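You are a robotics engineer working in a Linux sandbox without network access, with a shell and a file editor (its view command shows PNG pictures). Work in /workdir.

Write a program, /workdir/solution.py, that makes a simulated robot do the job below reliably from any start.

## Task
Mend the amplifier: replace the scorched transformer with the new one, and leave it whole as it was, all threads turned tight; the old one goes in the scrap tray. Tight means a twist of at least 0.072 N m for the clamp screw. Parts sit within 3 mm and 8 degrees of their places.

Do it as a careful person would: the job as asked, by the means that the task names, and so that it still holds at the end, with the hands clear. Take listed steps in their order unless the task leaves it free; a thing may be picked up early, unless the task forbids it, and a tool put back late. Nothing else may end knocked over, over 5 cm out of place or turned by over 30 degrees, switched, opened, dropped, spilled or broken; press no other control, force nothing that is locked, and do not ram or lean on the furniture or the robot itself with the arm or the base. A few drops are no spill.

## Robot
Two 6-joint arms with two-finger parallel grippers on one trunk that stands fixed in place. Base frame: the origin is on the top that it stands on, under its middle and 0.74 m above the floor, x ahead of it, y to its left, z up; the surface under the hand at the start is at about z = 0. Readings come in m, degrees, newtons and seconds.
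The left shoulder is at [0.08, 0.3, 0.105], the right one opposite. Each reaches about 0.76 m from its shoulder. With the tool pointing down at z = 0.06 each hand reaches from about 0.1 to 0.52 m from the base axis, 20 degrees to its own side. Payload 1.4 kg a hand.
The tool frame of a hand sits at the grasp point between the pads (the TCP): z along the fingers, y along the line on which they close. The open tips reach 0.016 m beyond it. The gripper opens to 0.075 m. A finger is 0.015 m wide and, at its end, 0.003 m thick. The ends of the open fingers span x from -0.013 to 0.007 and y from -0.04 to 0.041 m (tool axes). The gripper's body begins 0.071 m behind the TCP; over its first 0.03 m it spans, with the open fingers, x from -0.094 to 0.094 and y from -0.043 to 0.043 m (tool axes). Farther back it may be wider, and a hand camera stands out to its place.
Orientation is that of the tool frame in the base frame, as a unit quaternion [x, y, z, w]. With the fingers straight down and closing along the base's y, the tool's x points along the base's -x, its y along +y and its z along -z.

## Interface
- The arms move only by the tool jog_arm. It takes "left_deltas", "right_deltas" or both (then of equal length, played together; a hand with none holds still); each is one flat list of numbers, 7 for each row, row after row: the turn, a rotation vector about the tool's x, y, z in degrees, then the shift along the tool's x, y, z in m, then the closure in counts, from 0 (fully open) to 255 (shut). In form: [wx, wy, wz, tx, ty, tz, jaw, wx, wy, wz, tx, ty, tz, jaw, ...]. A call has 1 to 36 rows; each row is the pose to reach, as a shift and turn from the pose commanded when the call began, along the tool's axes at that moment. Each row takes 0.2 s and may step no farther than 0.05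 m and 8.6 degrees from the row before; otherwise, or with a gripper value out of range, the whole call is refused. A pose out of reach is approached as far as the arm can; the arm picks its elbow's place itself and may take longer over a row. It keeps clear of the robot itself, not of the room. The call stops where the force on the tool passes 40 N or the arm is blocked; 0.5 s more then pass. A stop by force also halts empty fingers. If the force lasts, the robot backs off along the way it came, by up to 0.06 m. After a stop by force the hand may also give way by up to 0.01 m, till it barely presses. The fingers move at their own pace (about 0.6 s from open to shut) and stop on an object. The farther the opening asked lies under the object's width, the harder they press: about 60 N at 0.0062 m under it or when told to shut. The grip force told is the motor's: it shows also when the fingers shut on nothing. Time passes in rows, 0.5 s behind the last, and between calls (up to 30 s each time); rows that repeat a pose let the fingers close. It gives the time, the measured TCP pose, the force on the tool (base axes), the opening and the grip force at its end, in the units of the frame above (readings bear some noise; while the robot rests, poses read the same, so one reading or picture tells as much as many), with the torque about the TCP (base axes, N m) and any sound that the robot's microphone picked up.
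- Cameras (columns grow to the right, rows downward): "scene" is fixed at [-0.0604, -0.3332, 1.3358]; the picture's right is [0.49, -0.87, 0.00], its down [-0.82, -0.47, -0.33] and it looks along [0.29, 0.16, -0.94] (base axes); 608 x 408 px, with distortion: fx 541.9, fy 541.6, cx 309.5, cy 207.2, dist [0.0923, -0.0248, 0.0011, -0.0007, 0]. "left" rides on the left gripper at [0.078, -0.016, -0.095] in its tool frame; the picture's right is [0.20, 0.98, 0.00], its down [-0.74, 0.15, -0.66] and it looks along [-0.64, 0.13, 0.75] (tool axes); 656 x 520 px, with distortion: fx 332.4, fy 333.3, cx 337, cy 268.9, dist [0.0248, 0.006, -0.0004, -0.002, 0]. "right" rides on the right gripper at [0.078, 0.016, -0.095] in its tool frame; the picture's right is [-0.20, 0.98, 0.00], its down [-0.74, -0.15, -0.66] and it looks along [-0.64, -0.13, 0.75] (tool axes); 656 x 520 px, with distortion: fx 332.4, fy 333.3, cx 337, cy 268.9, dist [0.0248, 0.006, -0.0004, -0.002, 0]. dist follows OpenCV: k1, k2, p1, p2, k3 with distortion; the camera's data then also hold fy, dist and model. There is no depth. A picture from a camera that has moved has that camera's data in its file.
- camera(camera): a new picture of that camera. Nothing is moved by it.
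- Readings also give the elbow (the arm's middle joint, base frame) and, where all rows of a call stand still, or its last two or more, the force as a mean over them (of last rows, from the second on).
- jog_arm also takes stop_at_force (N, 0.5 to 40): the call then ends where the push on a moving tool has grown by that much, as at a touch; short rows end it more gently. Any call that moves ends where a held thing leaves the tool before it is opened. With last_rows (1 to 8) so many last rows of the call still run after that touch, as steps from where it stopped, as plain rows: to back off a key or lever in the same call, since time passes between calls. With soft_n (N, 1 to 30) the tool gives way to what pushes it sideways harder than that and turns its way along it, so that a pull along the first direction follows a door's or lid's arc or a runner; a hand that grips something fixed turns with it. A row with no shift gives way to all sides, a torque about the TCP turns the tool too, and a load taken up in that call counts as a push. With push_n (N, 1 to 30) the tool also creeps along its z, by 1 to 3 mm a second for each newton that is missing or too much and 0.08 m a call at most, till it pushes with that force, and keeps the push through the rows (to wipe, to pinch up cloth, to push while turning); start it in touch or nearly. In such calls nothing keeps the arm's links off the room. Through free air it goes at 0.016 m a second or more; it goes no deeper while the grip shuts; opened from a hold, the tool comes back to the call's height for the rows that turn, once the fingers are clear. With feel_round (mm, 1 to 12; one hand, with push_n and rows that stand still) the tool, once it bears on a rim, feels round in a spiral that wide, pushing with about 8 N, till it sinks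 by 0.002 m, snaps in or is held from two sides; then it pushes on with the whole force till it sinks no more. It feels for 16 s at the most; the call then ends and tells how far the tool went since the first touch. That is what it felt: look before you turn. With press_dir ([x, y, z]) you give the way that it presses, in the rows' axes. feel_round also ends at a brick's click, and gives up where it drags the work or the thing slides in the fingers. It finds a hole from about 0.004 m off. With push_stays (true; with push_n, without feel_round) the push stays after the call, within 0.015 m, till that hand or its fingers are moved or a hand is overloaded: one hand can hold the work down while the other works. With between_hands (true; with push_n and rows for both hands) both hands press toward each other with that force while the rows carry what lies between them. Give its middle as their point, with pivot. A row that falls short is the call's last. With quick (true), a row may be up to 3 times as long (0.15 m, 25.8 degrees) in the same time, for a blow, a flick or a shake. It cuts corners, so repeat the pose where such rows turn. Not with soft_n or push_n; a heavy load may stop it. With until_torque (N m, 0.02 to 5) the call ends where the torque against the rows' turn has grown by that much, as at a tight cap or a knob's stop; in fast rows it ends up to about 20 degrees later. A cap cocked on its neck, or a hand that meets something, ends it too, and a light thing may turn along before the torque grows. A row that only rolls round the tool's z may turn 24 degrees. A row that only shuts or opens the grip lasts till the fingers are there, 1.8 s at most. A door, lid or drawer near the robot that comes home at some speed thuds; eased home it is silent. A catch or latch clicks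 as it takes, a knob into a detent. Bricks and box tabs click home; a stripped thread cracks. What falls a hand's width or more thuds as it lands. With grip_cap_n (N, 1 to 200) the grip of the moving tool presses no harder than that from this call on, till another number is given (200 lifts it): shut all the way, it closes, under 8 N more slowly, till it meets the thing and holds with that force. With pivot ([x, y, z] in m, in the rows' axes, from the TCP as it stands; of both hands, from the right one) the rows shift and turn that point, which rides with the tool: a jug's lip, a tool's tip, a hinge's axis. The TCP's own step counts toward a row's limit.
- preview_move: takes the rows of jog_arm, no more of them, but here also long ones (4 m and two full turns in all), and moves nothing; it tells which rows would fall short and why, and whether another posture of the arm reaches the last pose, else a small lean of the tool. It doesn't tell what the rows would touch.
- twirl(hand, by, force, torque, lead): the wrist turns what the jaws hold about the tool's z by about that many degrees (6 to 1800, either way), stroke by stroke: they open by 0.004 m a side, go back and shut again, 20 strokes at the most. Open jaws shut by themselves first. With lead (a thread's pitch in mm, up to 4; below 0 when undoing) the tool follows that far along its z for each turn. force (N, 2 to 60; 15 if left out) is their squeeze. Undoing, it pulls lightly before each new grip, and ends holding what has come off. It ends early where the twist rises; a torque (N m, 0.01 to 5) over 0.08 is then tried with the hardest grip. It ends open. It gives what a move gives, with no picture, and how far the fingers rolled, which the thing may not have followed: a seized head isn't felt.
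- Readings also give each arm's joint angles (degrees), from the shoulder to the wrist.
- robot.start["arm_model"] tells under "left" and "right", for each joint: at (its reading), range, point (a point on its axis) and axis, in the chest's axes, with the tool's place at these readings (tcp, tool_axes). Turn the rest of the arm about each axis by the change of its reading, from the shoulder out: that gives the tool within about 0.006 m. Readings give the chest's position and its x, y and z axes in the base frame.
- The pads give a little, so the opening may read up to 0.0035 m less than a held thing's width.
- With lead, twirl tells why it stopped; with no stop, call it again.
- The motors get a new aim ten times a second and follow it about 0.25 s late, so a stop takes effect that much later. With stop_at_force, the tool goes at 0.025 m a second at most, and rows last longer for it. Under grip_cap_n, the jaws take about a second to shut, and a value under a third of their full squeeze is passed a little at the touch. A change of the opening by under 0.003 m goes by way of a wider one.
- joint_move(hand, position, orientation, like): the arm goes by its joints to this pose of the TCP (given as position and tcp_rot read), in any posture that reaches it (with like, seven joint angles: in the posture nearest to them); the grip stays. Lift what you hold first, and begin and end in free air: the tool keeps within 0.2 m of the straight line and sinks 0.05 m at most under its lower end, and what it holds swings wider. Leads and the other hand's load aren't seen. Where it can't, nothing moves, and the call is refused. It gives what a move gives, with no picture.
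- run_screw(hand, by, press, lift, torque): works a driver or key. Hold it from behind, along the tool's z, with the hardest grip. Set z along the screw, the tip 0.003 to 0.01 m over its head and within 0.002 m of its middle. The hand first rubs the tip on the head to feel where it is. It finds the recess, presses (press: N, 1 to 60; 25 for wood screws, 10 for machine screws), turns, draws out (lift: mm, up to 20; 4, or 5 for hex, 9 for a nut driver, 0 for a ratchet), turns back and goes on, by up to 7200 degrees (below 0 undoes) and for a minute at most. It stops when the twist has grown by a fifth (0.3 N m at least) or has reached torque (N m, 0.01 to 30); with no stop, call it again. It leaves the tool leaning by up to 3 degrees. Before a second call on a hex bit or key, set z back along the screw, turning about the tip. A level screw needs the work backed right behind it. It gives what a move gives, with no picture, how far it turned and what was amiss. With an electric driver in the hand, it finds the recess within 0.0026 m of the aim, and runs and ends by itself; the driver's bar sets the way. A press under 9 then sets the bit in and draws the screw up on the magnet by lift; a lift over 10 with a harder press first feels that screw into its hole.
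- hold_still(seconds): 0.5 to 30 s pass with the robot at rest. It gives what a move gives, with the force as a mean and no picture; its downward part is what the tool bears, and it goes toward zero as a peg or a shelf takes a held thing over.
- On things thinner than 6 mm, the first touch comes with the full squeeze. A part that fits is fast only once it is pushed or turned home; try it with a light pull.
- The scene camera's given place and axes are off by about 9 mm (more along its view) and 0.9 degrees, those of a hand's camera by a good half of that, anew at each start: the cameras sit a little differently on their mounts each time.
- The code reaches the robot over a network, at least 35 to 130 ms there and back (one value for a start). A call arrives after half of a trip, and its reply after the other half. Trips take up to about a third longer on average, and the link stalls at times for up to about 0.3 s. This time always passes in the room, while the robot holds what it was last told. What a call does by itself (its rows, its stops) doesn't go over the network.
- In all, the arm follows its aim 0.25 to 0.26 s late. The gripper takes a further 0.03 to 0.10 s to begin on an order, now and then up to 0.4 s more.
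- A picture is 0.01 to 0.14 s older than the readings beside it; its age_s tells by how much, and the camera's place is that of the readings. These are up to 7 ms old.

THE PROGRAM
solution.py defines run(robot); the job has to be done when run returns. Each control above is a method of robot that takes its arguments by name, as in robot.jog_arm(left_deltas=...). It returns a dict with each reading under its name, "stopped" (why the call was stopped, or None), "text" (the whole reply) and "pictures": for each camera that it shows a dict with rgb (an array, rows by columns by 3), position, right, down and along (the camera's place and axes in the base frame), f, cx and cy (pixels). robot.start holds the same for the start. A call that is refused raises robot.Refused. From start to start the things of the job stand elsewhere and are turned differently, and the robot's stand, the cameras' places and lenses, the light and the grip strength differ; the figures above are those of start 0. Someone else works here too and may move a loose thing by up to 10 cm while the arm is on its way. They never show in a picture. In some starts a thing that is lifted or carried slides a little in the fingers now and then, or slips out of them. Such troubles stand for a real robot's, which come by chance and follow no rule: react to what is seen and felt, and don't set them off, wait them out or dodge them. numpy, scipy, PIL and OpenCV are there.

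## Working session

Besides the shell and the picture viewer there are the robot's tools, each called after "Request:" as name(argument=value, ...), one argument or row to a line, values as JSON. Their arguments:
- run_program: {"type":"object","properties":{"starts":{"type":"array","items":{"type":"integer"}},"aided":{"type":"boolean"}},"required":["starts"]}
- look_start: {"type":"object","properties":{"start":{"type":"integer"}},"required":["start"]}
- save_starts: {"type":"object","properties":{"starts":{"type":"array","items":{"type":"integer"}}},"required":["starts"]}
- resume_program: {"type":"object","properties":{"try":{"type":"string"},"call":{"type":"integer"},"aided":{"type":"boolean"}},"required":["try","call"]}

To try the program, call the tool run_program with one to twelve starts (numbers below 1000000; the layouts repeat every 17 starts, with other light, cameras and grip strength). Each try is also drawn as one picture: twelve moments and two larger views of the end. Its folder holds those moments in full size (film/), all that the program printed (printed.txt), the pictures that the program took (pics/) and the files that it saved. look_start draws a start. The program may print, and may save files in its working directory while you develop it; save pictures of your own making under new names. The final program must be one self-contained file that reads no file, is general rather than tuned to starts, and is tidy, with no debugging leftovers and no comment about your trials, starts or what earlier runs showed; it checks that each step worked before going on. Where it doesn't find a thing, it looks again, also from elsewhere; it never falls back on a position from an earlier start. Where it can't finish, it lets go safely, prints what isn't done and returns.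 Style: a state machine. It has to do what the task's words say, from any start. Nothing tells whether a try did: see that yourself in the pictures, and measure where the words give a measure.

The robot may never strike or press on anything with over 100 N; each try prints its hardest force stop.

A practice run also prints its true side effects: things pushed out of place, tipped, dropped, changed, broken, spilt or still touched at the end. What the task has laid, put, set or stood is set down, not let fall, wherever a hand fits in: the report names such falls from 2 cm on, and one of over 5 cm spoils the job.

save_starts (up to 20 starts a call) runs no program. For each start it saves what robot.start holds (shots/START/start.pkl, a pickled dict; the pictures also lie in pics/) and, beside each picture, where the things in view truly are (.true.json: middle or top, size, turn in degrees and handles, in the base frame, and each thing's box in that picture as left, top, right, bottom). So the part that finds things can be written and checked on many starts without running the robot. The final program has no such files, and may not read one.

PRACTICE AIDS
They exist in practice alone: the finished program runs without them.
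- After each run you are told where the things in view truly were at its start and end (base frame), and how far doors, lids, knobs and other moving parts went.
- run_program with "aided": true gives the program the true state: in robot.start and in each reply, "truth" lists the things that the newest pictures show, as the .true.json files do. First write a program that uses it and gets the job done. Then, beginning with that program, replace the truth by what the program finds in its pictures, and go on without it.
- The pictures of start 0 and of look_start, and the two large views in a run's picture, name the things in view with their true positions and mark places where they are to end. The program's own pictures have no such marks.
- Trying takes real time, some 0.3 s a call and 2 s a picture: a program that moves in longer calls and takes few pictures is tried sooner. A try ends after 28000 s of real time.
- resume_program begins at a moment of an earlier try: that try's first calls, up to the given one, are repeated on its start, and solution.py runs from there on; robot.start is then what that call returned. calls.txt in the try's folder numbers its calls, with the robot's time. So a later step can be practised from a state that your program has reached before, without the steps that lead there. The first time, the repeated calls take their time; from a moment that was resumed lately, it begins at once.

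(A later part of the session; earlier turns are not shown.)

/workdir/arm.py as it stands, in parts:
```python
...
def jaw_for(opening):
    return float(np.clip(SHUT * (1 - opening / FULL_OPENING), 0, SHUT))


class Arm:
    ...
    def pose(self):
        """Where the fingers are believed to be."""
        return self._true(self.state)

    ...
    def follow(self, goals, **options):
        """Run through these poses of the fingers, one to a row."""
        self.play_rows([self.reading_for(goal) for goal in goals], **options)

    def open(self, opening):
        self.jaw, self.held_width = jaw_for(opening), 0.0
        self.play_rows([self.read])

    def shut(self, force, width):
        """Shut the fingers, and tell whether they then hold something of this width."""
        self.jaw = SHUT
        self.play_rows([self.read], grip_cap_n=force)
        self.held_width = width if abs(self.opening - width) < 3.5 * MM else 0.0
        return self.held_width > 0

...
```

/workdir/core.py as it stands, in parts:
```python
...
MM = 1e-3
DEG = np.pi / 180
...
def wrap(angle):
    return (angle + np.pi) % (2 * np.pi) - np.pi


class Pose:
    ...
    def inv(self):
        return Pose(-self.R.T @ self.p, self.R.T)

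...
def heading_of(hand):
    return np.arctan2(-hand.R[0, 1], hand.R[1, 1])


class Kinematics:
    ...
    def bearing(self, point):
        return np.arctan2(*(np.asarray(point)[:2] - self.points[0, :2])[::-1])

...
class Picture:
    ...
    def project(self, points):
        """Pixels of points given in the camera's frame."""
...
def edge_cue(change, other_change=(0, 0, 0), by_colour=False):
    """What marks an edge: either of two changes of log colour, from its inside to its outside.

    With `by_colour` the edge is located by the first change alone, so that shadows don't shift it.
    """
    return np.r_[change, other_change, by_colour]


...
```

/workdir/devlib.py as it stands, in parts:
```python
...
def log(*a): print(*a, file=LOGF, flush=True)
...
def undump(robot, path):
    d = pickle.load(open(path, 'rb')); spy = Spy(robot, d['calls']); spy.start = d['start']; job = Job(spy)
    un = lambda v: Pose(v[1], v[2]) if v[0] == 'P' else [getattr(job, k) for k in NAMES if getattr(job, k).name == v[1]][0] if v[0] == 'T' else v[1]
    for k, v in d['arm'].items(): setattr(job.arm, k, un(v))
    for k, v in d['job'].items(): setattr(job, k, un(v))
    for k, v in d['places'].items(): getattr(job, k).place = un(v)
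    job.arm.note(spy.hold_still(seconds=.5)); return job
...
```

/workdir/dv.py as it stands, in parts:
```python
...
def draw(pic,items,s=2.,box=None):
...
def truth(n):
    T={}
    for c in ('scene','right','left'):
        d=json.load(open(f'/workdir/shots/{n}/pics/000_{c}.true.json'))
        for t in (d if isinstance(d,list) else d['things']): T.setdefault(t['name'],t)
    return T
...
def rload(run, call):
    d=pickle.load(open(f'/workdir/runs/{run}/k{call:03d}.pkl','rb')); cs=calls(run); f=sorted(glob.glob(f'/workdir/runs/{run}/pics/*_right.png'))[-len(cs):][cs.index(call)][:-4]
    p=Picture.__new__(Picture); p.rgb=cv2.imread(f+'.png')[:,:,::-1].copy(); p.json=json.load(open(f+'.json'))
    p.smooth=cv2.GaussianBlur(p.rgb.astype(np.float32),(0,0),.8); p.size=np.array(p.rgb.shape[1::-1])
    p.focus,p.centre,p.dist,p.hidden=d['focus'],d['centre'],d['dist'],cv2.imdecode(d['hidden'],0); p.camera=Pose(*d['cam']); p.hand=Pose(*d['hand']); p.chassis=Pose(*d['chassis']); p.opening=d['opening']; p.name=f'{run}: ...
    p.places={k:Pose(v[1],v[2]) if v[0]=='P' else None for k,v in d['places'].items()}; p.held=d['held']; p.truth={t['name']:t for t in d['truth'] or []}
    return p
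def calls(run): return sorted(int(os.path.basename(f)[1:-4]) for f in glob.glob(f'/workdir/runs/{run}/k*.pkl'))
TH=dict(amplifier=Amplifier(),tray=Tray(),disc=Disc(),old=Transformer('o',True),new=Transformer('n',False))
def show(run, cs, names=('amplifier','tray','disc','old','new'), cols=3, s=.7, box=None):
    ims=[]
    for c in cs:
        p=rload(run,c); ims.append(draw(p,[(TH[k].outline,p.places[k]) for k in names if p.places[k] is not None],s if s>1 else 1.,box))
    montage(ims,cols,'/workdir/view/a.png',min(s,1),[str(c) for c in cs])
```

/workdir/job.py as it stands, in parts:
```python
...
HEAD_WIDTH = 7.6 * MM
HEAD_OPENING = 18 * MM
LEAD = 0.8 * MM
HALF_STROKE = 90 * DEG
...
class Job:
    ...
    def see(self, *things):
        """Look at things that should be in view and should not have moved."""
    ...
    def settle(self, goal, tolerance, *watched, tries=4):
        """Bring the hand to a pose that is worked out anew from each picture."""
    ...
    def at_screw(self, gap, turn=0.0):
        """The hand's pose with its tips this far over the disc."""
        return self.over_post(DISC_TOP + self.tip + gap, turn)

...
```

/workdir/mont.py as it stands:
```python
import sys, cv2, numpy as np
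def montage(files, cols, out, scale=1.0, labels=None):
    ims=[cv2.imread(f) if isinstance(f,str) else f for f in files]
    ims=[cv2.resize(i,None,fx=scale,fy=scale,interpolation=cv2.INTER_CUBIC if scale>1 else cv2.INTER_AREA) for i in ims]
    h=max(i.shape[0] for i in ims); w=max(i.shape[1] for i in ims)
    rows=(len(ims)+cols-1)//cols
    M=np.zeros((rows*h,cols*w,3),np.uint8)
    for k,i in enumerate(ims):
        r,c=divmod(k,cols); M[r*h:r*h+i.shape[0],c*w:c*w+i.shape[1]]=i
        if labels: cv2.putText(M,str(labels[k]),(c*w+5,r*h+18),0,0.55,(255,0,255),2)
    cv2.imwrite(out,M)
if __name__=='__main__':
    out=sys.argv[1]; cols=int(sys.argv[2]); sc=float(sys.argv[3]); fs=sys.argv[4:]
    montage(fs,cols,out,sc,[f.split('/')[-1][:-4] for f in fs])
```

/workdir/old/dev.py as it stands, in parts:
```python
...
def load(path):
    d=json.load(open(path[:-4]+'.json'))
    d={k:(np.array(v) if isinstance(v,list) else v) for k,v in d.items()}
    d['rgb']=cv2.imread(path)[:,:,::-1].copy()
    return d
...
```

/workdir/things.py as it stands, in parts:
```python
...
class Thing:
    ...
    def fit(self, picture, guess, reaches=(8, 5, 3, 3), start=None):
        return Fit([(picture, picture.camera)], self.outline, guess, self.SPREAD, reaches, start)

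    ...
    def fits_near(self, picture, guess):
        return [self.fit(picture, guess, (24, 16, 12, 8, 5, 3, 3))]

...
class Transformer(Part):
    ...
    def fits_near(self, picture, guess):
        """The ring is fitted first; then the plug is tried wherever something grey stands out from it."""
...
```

```bash
cd /workdir && cat > exp.py <<'E'

def run(robot):
    job = undump(robot, '/workdir/runs/016_start9/job_213.pkl'); job.robot.calls = 287
    self = job; arm = job.arm
    arm.jaw = jaw_for(HEAD_OPENING)
    job.see(job.amplifier)
    for k, lim in enumerate((0.09, 0.09, 0.09, 0.11, 0.13, 0.15)):
        way = -1
        gap, start = 0.8 * MM, -way * HALF_STROKE
        turned = wrap(heading_of(arm.pose) - arm.kinematics.bearing(self.amplifier.place.p))
        arm.follow([self.at_screw(3*MM, turn) for turn in np.linspace(turned, start, 10)[1:]], quick=True)
        self.see(self.amplifier)
        self.settle(lambda: self.at_screw(gap, start), (1.5 * MM, 1.5 * MM, 0.6 * MM), self.amplifier)
        arm.shut(52, HEAD_WIDTH)
        arm.follow([self.at_screw(gap + way * LEAD / 2 * share, start * (1 - 2 * share)) for share in np.arange(1, 25) / 24], until_torque=lim)
        log('TURNED', lim, (start - wrap(heading_of(arm.pose) - arm.kinematics.bearing(self.amplifier.place.p)))/DEG, job.robot.last['text'][:400])
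        arm.open(HEAD_OPENING)
        log([(t['centre'][2], t['yaw']) for t in (job.robot.truth or []) if 'clamp' in t['name']])
E
sh mk
```

```text
(no output)
```

Request:
resume_program(
  try="016_start9",
  call=287,
  aided=true,
)

```text
start 9: the program ran to its end; ended at 469 s after 54 calls; force stops 0; side effects: ps disc is still touched; picture: runs/022_start9/film.png
truly, at the start (base frame, m): amplifier chassis middle [0.377, -0.118, 0.031], turned -89.0 degrees; clamp disc middle [0.368, -0.083, 0.053], turned -89.0 degrees; scorched transformer middle [0.369, -0.093, 0.037], turned -89.0 degrees; scrap top [0.299, 0.14, 0.004], turned -71.0 degrees; yellow test lead middle [0.32, 0.32, 0.003]; spares board middle [0.301, -0.398, 0.011], turned -99.0 degrees; red test lead middle [0.319, 0.43, 0.003]; scrap tray middle [0.299, 0.14, 0.015], turned -71.0 degrees; cross screwdriver middle [0.291, -0.459, 0.024], turned -9.0 degrees; yellow plug middle [0.196, 0.293, 0.007], turned -90.0 degrees; leaflet middle [0.589, -0.164, 0.133], turned -89.0 degrees; yellow plug middle [0.196, 0.347, 0.007], turned -90.0 degrees; blue test lead middle [0.319, -0.61, 0.003]; yellow polishing cloth middle [0.519, 0.61, 0.017], its own corners [[0.501, 0.616, 0.001], [0.475, 0.54, 0.001], [0.579, 0.601, 0.001], [0.61, 0.663, 0.001]], 22% lying open; blue plug middle [0.196, -0.583, 0.007], turned -90.0 degrees; blue plug middle [0.196, -0.637, 0.007], turned -90.0 degrees
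truly, at the end (base frame, m): amplifier chassis middle [0.377, -0.118, 0.031], turned -89.0 degrees; new transformer middle [0.368, -0.093, 0.037], turned -90.0 degrees; clamp disc middle [0.368, -0.084, 0.053], turned -92.0 degrees; clamp screw middle [0.368, -0.083, 0.052], turned 50.0 degrees; scorched transformer middle [0.27, 0.138, 0.019], turned -71.0 degrees; scrap top [0.299, 0.14, 0.004], turned -71.0 degrees; red test lead middle [0.319, 0.43, 0.003]; yellow test lead middle [0.32, 0.32, 0.003]; yellow plug middle [0.196, 0.347, 0.007], turned -90.0 degrees; leaflet middle [0.589, -0.164, 0.133], turned -89.0 degrees; yellow plug middle [0.196, 0.293, 0.007], turned -90.0 degrees; scrap tray middle [0.299, 0.14, 0.015], turned -71.0 degrees; yellow polishing cloth middle [0.519, 0.61, 0.017], its own corners [[0.501, 0.616, 0.001], [0.475, 0.54, 0.001], [0.579, 0.601, 0.001], [0.61, 0.663, 0.001]], 22% lying open; spares board middle [0.301, -0.398, 0.011], turned -99.0 degrees; cross screwdriver middle [0.291, -0.459, 0.024], turned -9.0 degrees
```

```bash
cd /workdir; cut -c1-330 runs/022_start9/log.txt | grep -v "s15\|stop_at_force" | grep -v "^ L"
```

```text
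  214 t409 rows 1 {'seconds': 0.5} F [-0.5 -0.1 -0.2] Tz -0.02 w 17.7 0.1 
  289 t412 rows 9 {'quick': True} F [-1.5 -1.1 -1.2] Tz -0.06 w 17.7 0.0 
  295 t416 rows 1 {'grip_cap_n': 52} F [-0.4  0.2  1.2] Tz -0.06 w 7.7 47.5 
  296 t424 rows 24 {'until_torque': 0.09} F [1.2 3.5 1.2] Tz 0.06 w 7.7 47.6 
TURNED 0.09 179.07406202918392 time_s: 423.9
left_position: [0.3378, 0.4176, 0.1488]
left_tcp_rot: [-0.001, 1.0, -0.002, 0.001]
left_ft_force: [-0.3, -0.2, -0.5]
left_torque: [0.01, 0.03, 0.01]
left_width: 0.075
left_gripper_force: 0.0
left_joint angles: [-20.2, 15.9, 0.0, 81.0, 83.1, 89.8, -20.1]
left_elbow: [0.1469, 0.3322, 0.359]
right_position: [0.3697, -0.0831, 0.0754]
right_tcp_rot: [0.442, 0.897, -0.007, 0.007]
right_ft_
  297 t425 rows 1  F [2.7 2.  0.9] Tz -0.02 w 17.7 0.2 
[(0.053, -92.0), (0.052, 112.0)]
  298 t427 rows 9 {'quick': True} F [ 3.4  2.5 -0.6] Tz -0.04 w 17.7 0.1 
  304 t431 rows 1 {'grip_cap_n': 52} F [-2.  -1.3 -0. ] Tz -0.02 w 7.7 47.8 
  305 t435 rows 24 {'until_torque': 0.09} F [2.  2.2 2.8] Tz -0.06 w 7.8 47.5 stopped in row 8 (right hand): the torque grew by the amount asked; the commanded pose is now the measured one
TURNED 0.09 52.19827374837724 time_s: 435.1
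left_position: [0.3378, 0.4176, 0.1488]
left_tcp_rot: [-0.001, 1.0, -0.002, 0.001]
left_ft_force: [-0.2, 0.4, 0.5]
left_torque: [-0.01, 0.0, -0.01]
left_width: 0.075
left_gripper_force: 0.1
left_joint angles: [-20.2, 15.9, 0.0, 81.0, 83.1, 89.8, -20.1]
left_elbow: [0.1469, 0.3322, 0.359]
right_position: [0.3723, -0.0823, 0.0779]
right_tcp_rot: [-0.605, 0.797, -0.007, 0.0]
right_ft_fo
  306 t436 rows 1  F [2.2 2.2 1.4] Tz -0.03 w 17.9 0.0 
[(0.053, -92.0), (0.052, 61.0)]
  307 t438 rows 9 {'quick': True} F [ 0.3 -0.9 -0.2] Tz -0.04 w 17.9 0.0 
  311 t441 rows 1 {'grip_cap_n': 52} F [1.5 1.2 1.8] Tz -0.01 w 7.5 49.3 
  312 t442 rows 24 {'until_torque': 0.09} F [3.1 2.8 3.1] Tz -0.08 w 7.5 49.6 stopped in row 2 (right hand): the torque grew by the amount asked; the commanded pose is now the measured one
TURNED 0.09 3.0668723423502344 time_s: 442.2
left_position: [0.3378, 0.4176, 0.1488]
left_tcp_rot: [-0.001, 1.0, -0.002, 0.001]
left_ft_force: [0.1, -0.2, -0.1]
left_torque: [0.01, 0.01, 0.03]
left_width: 0.075
left_gripper_force: 0.0
left_joint angles: [-20.2, 15.9, 0.0, 81.0, 83.1, 89.8, -20.1]
left_elbow: [0.1469, 0.3322, 0.359]
right_position: [0.3724, -0.0811, 0.0802]
right_tcp_rot: [0.881, -0.473, 0.014, 0.002]
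right_ft_f
  313 t443 rows 1  F [2.8 2.6 1.6] Tz -0.01 w 18.4 0.1 
[(0.053, -92.0), (0.052, 60.0)]
  314 t446 rows 9 {'quick': True} F [1.9 1.7 0.6] Tz -0.03 w 18.4 0.1 
  320 t449 rows 1 {'grip_cap_n': 52} F [-2.3 -1.8  0.2] Tz 0.0 w 7.3 50.2 
  321 t450 rows 24 {'until_torque': 0.11} F [1.5 2.6 2.1] Tz -0.08 w 7.3 50.3 stopped in row 2 (right hand): the torque grew by the amount asked; the commanded pose is now the measured one
TURNED 0.11 3.0618906729504163 time_s: 450.3
left_position: [0.3378, 0.4176, 0.1488]
left_tcp_rot: [-0.001, 1.0, -0.002, 0.001]
left_ft_force: [-0.1, -0.1, -0.3]
left_torque: [0.01, 0.01, -0.02]
left_width: 0.075
left_gripper_force: 0.0
left_joint angles: [-20.2, 15.9, 0.0, 81.0, 83.1, 89.8, -20.1]
left_elbow: [0.1469, 0.3322, 0.359]
right_position: [0.3717, -0.0804, 0.0792]
right_tcp_rot: [0.881, -0.473, 0.009, 0.003]
right_ft
  322 t451 rows 1  F [1.8 2.3 1.3] Tz -0.03 w 18.4 0.2 
[(0.053, -92.0), (0.052, 58.0)]
  323 t454 rows 9 {'quick': True} F [4.2 3.8 1.2] Tz -0.03 w 18.4 0.0 
  329 t458 rows 1 {'grip_cap_n': 52} F [1.3 1.3 1.6] Tz 0.14 w 7.7 48.9 
  330 t460 rows 24 {'until_torque': 0.13} F [2.  4.3 3.1] Tz -0.09 w 7.5 49.3 stopped in row 5 (right hand): the torque grew by the amount asked; the commanded pose is now the measured one
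TURNED 0.13 27.69521633931737 time_s: 460.0
left_position: [0.3378, 0.4176, 0.1488]
left_tcp_rot: [-0.001, 1.0, -0.002, 0.001]
left_ft_force: [0.3, -0.8, 0.5]
left_torque: [0.01, -0.01, 0.0]
left_width: 0.075
left_gripper_force: 0.1
left_joint angles: [-20.2, 15.9, 0.0, 81.0, 83.1, 89.8, -20.1]
left_elbow: [0.1469, 0.3322, 0.359]
right_position: [0.3723, -0.0815, 0.0791]
right_tcp_rot: [0.76, -0.65, 0.012, 0.001]
right_ft_forc
  331 t461 rows 1  F [1.9 2.1 1.4] Tz -0.08 w 18.4 0.0 
[(0.053, -92.0), (0.052, 44.0)]
  332 t463 rows 9 {'quick': True} F [ 0.7  0.8 -0.2] Tz -0.09 w 18.4 0.0 
  338 t467 rows 1 {'grip_cap_n': 52} F [0.7 1.4 0.6] Tz 0.0 w 7.5 49.2 
  339 t468 rows 24 {'until_torque': 0.15} F [1.7 3.  3. ] Tz -0.1 w 7.3 48.3 stopped in row 3 (right hand): the torque grew by the amount asked; the commanded pose is now the measured one
TURNED 0.15 4.382119708795964 time_s: 468.4
left_position: [0.3378, 0.4176, 0.1488]
left_tcp_rot: [-0.001, 1.0, -0.002, 0.001]
left_ft_force: [0.2, -0.3, 0.0]
left_torque: [0.0, 0.02, -0.02]
left_width: 0.075
left_gripper_force: 0.0
left_joint angles: [-20.2, 15.9, 0.0, 81.0, 83.1, 89.8, -20.1]
left_elbow: [0.1469, 0.3322, 0.359]
right_position: [0.3717, -0.0803, 0.0791]
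right_tcp_rot: [0.875, -0.483, 0.009, 0.003]
right_ft_fo
  340 t469 rows 1  F [1.2 1.6 1.8] Tz -0.02 w 18.4 0.4 
[(0.053, -92.0), (0.052, 50.0)]
```

```bash
cd /workdir && python3 - <<'E'
from dv import *
show('016_start9',[163,165,169,171,173,179],names=('new',),cols=3,s=2,box=(200,130,460,400))
E
```

```text
(no output)
```

View /workdir/view/a.png

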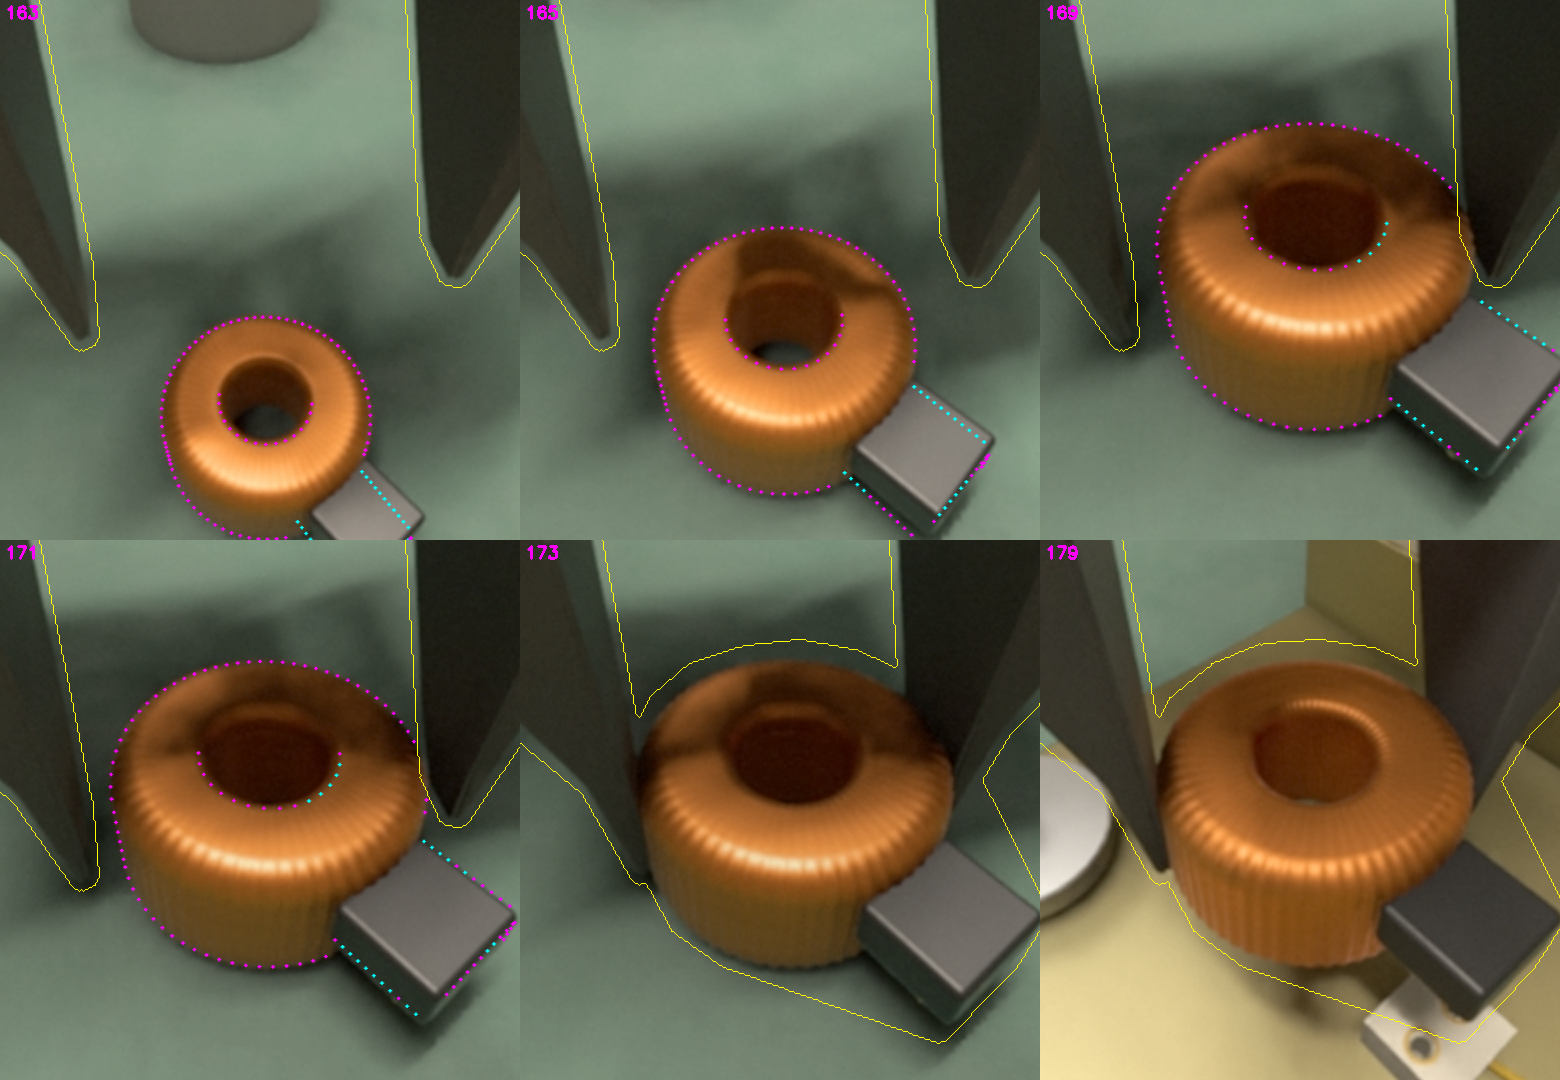

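```bash
cd /workdir && cat > s4.py <<'E'
from dv import *
import dv, time
res={}
items=[]
for run in ('016_start1','016_start9','016_start4'):
    for c in calls(run):
        d=pickle.load(open(f'runs/{run}/k{c:03d}.pkl','rb'))
        line=[l for l in open(f'runs/{run}/log.txt') if l.startswith(f' L{c} ')][0]
        for k,name,tag in (('new','new transformer','| new'),('old','scorched transformer','| sco')):
            if (tag in line or d['held']==name) and any(t['name']==name for t in d['truth']): items.append((run,c,k,name))
print(len(items))
for cue in [((3,3,0),(2,2,-4)),((3,3,0),(-1.6,6.2,-4)),((3,3,0),(-3,7.6,-4))]:
    dv.FROM_PLUG=edge_cue(*cue); out=[]; t0=time.time()
    for run,c,k,name in items:
        p=rload(run,c)
        if p.held==name: p.hidden[:]=0
        f=TH[k].fit(p,p.places[k]); g=TH[k].fits_near(p,p.places[k])[0]
        e=lambda f: round(float(wrap(f.pose.yaw-p.truth[name]['yaw']*DEG)/DEG),1)
        out.append((e(f),f.hits,e(g),g.hits,f.shown))
    res[cue]=np.array(out); print(cue,time.time()-t0,np.abs(res[cue][:,[0,2]]).mean(0),res[cue][:,[1,3]].mean(0))
for i,it in enumerate(items):
    if max(np.abs(r[i,[0,2]]).max() for r in res.values())>2: print(it[:3],*[r[i] for r in res.values()])
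E
python3 s4.py
```

```text
77
((3, 3, 0), (2, 2, -4)) 16.901745557785034 [0.97 1.27] [97.71 97.64]
((3, 3, 0), (-1.6, 6.2, -4)) 17.881152629852295 [0.96 0.9 ] [97.29 97.18]
((3, 3, 0), (-3, 7.6, -4)) 18.29204535484314 [0.96 0.91] [97.36 97.32]
('016_start1', 165, 'old') [ -0.1  91.    2.7  89.  108. ] [ -0.1  83.    2.5  79.  108. ] [ -0.1  83.    2.5  79.  108. ]
('016_start1', 181, 'new') [ 14.1 104.    0.1 122.  112. ] [ 14.1 104.    0.1 122.  112. ] [ 14.1 104.    0.1 122.  112. ]
('016_start9', 154, 'old') [  0.2  55.   34.9  31.  103. ] [  0.2  55.   18.   22.  103. ] [  0.2  55.   18.   22.  103. ]
('016_start9', 157, 'old') [  1.2  77.    2.9  71.  106. ] [  1.2  76.    2.9  71.  106. ] [  1.2  76.    2.9  71.  106. ]
('016_start9', 163, 'new') [ -6.1  92.   -6.   92.  122. ] [ -6.1  95.   -0.6  98.  122. ] [ -6.1  96.   -0.7 105.  122. ]
('016_start9', 165, 'new') [ -2.8 100.   -2.8 100.  121. ] [ -2.8 101.   -0.8 105.  121. ] [ -2.7 101.   -0.8 107.  121. ]
('016_start9', 167, 'new') [ -3.1 102.   -3.2 101.  122. ] [ -3.  104.   -0.7 107.  122. ] [ -2.9 105.   -0.8 108.  122. ]
```

```bash
cd /workdir && sed -i 's/^FROM_PLUG = .*/FROM_PLUG = edge_cue((3, 3, 0), (-3, 7.6, -4))/' shapes.py && python3 - <<'E'
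from dv import *
ims=[];names=[]
for run,c in (('016_start9',116),('016_start9',190),('016_start9',192),('016_start9',213),('016_start1',108),('016_start1',211),('016_start1',213),('016_start1',238),('016_start4',12),('016_start4',126),('016_start9',132),('016_start1',124)):
    p=rload(run,c); P=p.places['disc']; uv=p.project(p.camera.inv(P.p)); u,v=p.size-1-uv
    ims.append(draw(p,[(TH['disc'].outline,P)],2.4,(u-80,v-60,u+80,v+85))); names.append(f'{run[-1]}:{c} z{P.p[2]*1e3:.1f}')
montage(ims,4,'view/a.png',1,names)
E
```

```text
(no output)
```

View /workdir/view/a.png

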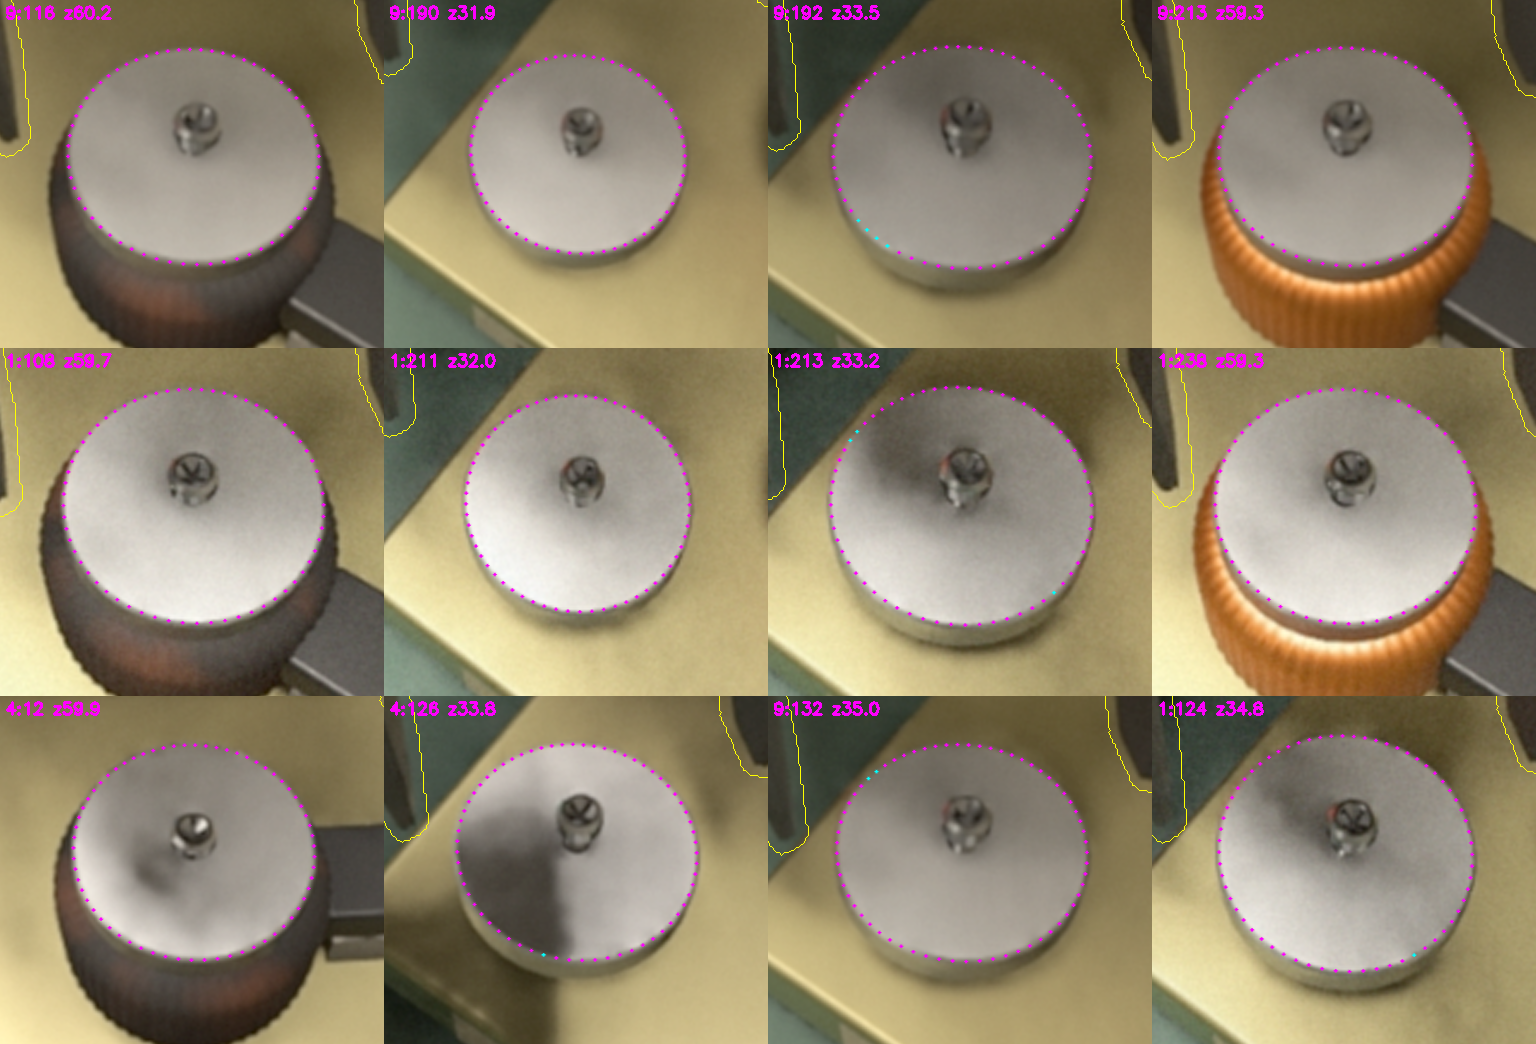

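```bash
cd /workdir && cat > s5.py <<'E'
from dv import *
out=[]
for run in ('016_start1','016_start9','016_start4'):
    L=open(f'runs/{run}/log.txt').read().split('\n')
    for c in calls(run):
        line=[l for l in L if l.startswith(f' L{c} ')][0]
        p=rload(run,c); t=p.truth.get('clamp disc')
        if not t or p.places['disc'] is None or t['tilt']>0 or round(t['centre'][2]*1e3) not in (53,29): continue
        z=t['centre'][2]+.007
        if p.held=='clamp disc': p.hidden[:]=0
        elif p.held: continue
        f=TH['disc'].fit(p,p.places['disc'])
        if f.hits<45: continue
        d=np.linalg.norm(f.pose.p-p.camera.p); s=(p.camera.p[2]-z)/(p.camera.p[2]-f.pose.p[2])
        out.append((int(run[-1]),c,z*1e3,d*s*1e3,23.75*s,f.hits,'amp -' not in line,p.held is not None,p.opening*1e3))
out=np.array(out,float)
import matplotlib; matplotlib.use('Agg'); import matplotlib.pyplot as plt
E
sed -i '$d' s5.py; cat >> s5.py <<'E'
o=out[out[:,8]>25]; print(o[np.argsort(o[:,3])])
E
python3 s5.py
```

```text
[[  1.   217.    36.   126.58  23.67  50.     0.     1.    46.8 ]
 [  1.   215.    36.   126.94  23.4   50.     0.     0.    62.6 ]
 [  1.   112.    60.   128.82  23.67  61.     1.     1.    46.8 ]
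 [  1.   110.    60.   129.55  23.7   64.     1.     0.    63.4 ]
 [  9.   194.    36.   129.97  23.6   54.     0.     0.    62.7 ]
 [  9.   196.    36.   130.92  23.78  54.     0.     0.    62.7 ]
 [  9.   129.    36.   132.06  23.89  49.     0.     1.    46.9 ]
 [  9.   120.    60.   132.16  23.9   58.     1.     1.    46.9 ]
 [  9.   118.    60.   132.49  23.77  64.     1.     0.    63.4 ]
 [  1.    17.    60.   134.59  23.76  48.     1.     0.    30.2 ]
 [  4.   114.    60.   136.19  23.61  58.     1.     1.    47.  ]
 [  4.   112.    60.   137.23  23.69  56.     1.     0.    63.3 ]
 [  9.    17.    60.   138.15  23.73  47.     1.     0.    30.6 ]
 [  4.    17.    60.   141.32  23.88  46.     1.     0.    30.3 ]
 [  1.    15.    60.   143.12  23.7   47.     1.     0.    30.2 ]
 [  9.    15.    60.   145.44  23.69  50.     1.     0.    30.6 ]
 [  1.   213.    36.   147.02  23.25  61.     1.     0.    62.6 ]
 [  9.   192.    36.   147.2   23.28  60.     0.     0.    62.7 ]
 [  4.    15.    60.   148.74  23.84  50.     1.     0.    30.3 ]
 [  1.   238.    60.   149.14  23.64  64.     1.     0.    58.7 ]
 [  1.   108.    60.   149.57  23.7   64.     1.     0.    63.4 ]
 [  9.   213.    60.   151.42  23.64  64.     1.     0.    59.  ]
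 [  9.   132.    36.   153.04  23.52  60.     0.     0.    59.  ]
 [  1.   124.    36.   153.32  23.53  63.     1.     0.    58.7 ]
 [  9.   116.    60.   154.1   23.79  64.     1.     0.    63.4 ]
 [  1.    12.    60.   155.95  23.69  64.     1.     0.    74.9 ]
 [  1.   106.    60.   156.04  23.69  64.     1.     0.    63.4 ]
 [  4.   110.    60.   156.26  23.78  61.     1.     0.    63.3 ]
 [  9.    12.    60.   157.04  23.66  63.     1.     0.    75.  ]
 [  4.   126.    36.   159.77  23.33  61.     1.     0.    58.8 ]
 [  9.   114.    60.   160.33  23.75  64.     1.     0.    63.4 ]
 [  4.    12.    60.   162.05  23.75  64.     1.     0.    75.1 ]
 [  4.   108.    60.   164.21  23.78  63.     1.     0.    63.3 ]
 [  1.   211.    36.   174.23  23.16  64.     1.     0.    62.6 ]
 [  9.   190.    36.   179.06  23.13  64.     1.     0.    62.7 ]
 [  1.   132.    36.   189.53  23.8   48.     1.     0.    73.8 ]
 [  9.   140.    36.   192.51  23.84  51.     1.     0.    74.  ]
 [  4.   134.    36.   194.02  23.31  53.     1.     0.    74.  ]
 [  4.   171.    36.   198.17  23.32  54.     1.     0.    69.6 ]
 [  1.   130.    36.   200.04  23.69  55.     1.     0.    73.8 ]
 [  9.   138.    36.   204.09  23.66  58.     1.     0.    74.  ]
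 [  4.   132.    36.   204.27  23.31  58.     1.     0.    74.  ]
 [  4.   129.    36.   239.31  23.24  64.     1.     0.    58.8 ]
 [  9.   135.    36.   249.89  23.35  64.     1.     0.    59.  ]
 [  1.   127.    36.   254.85  23.42  57.     1.     0.    58.7 ]
 [  9.   160.    36.   355.24  23.48  49.     1.     0.    69.5 ]]
```

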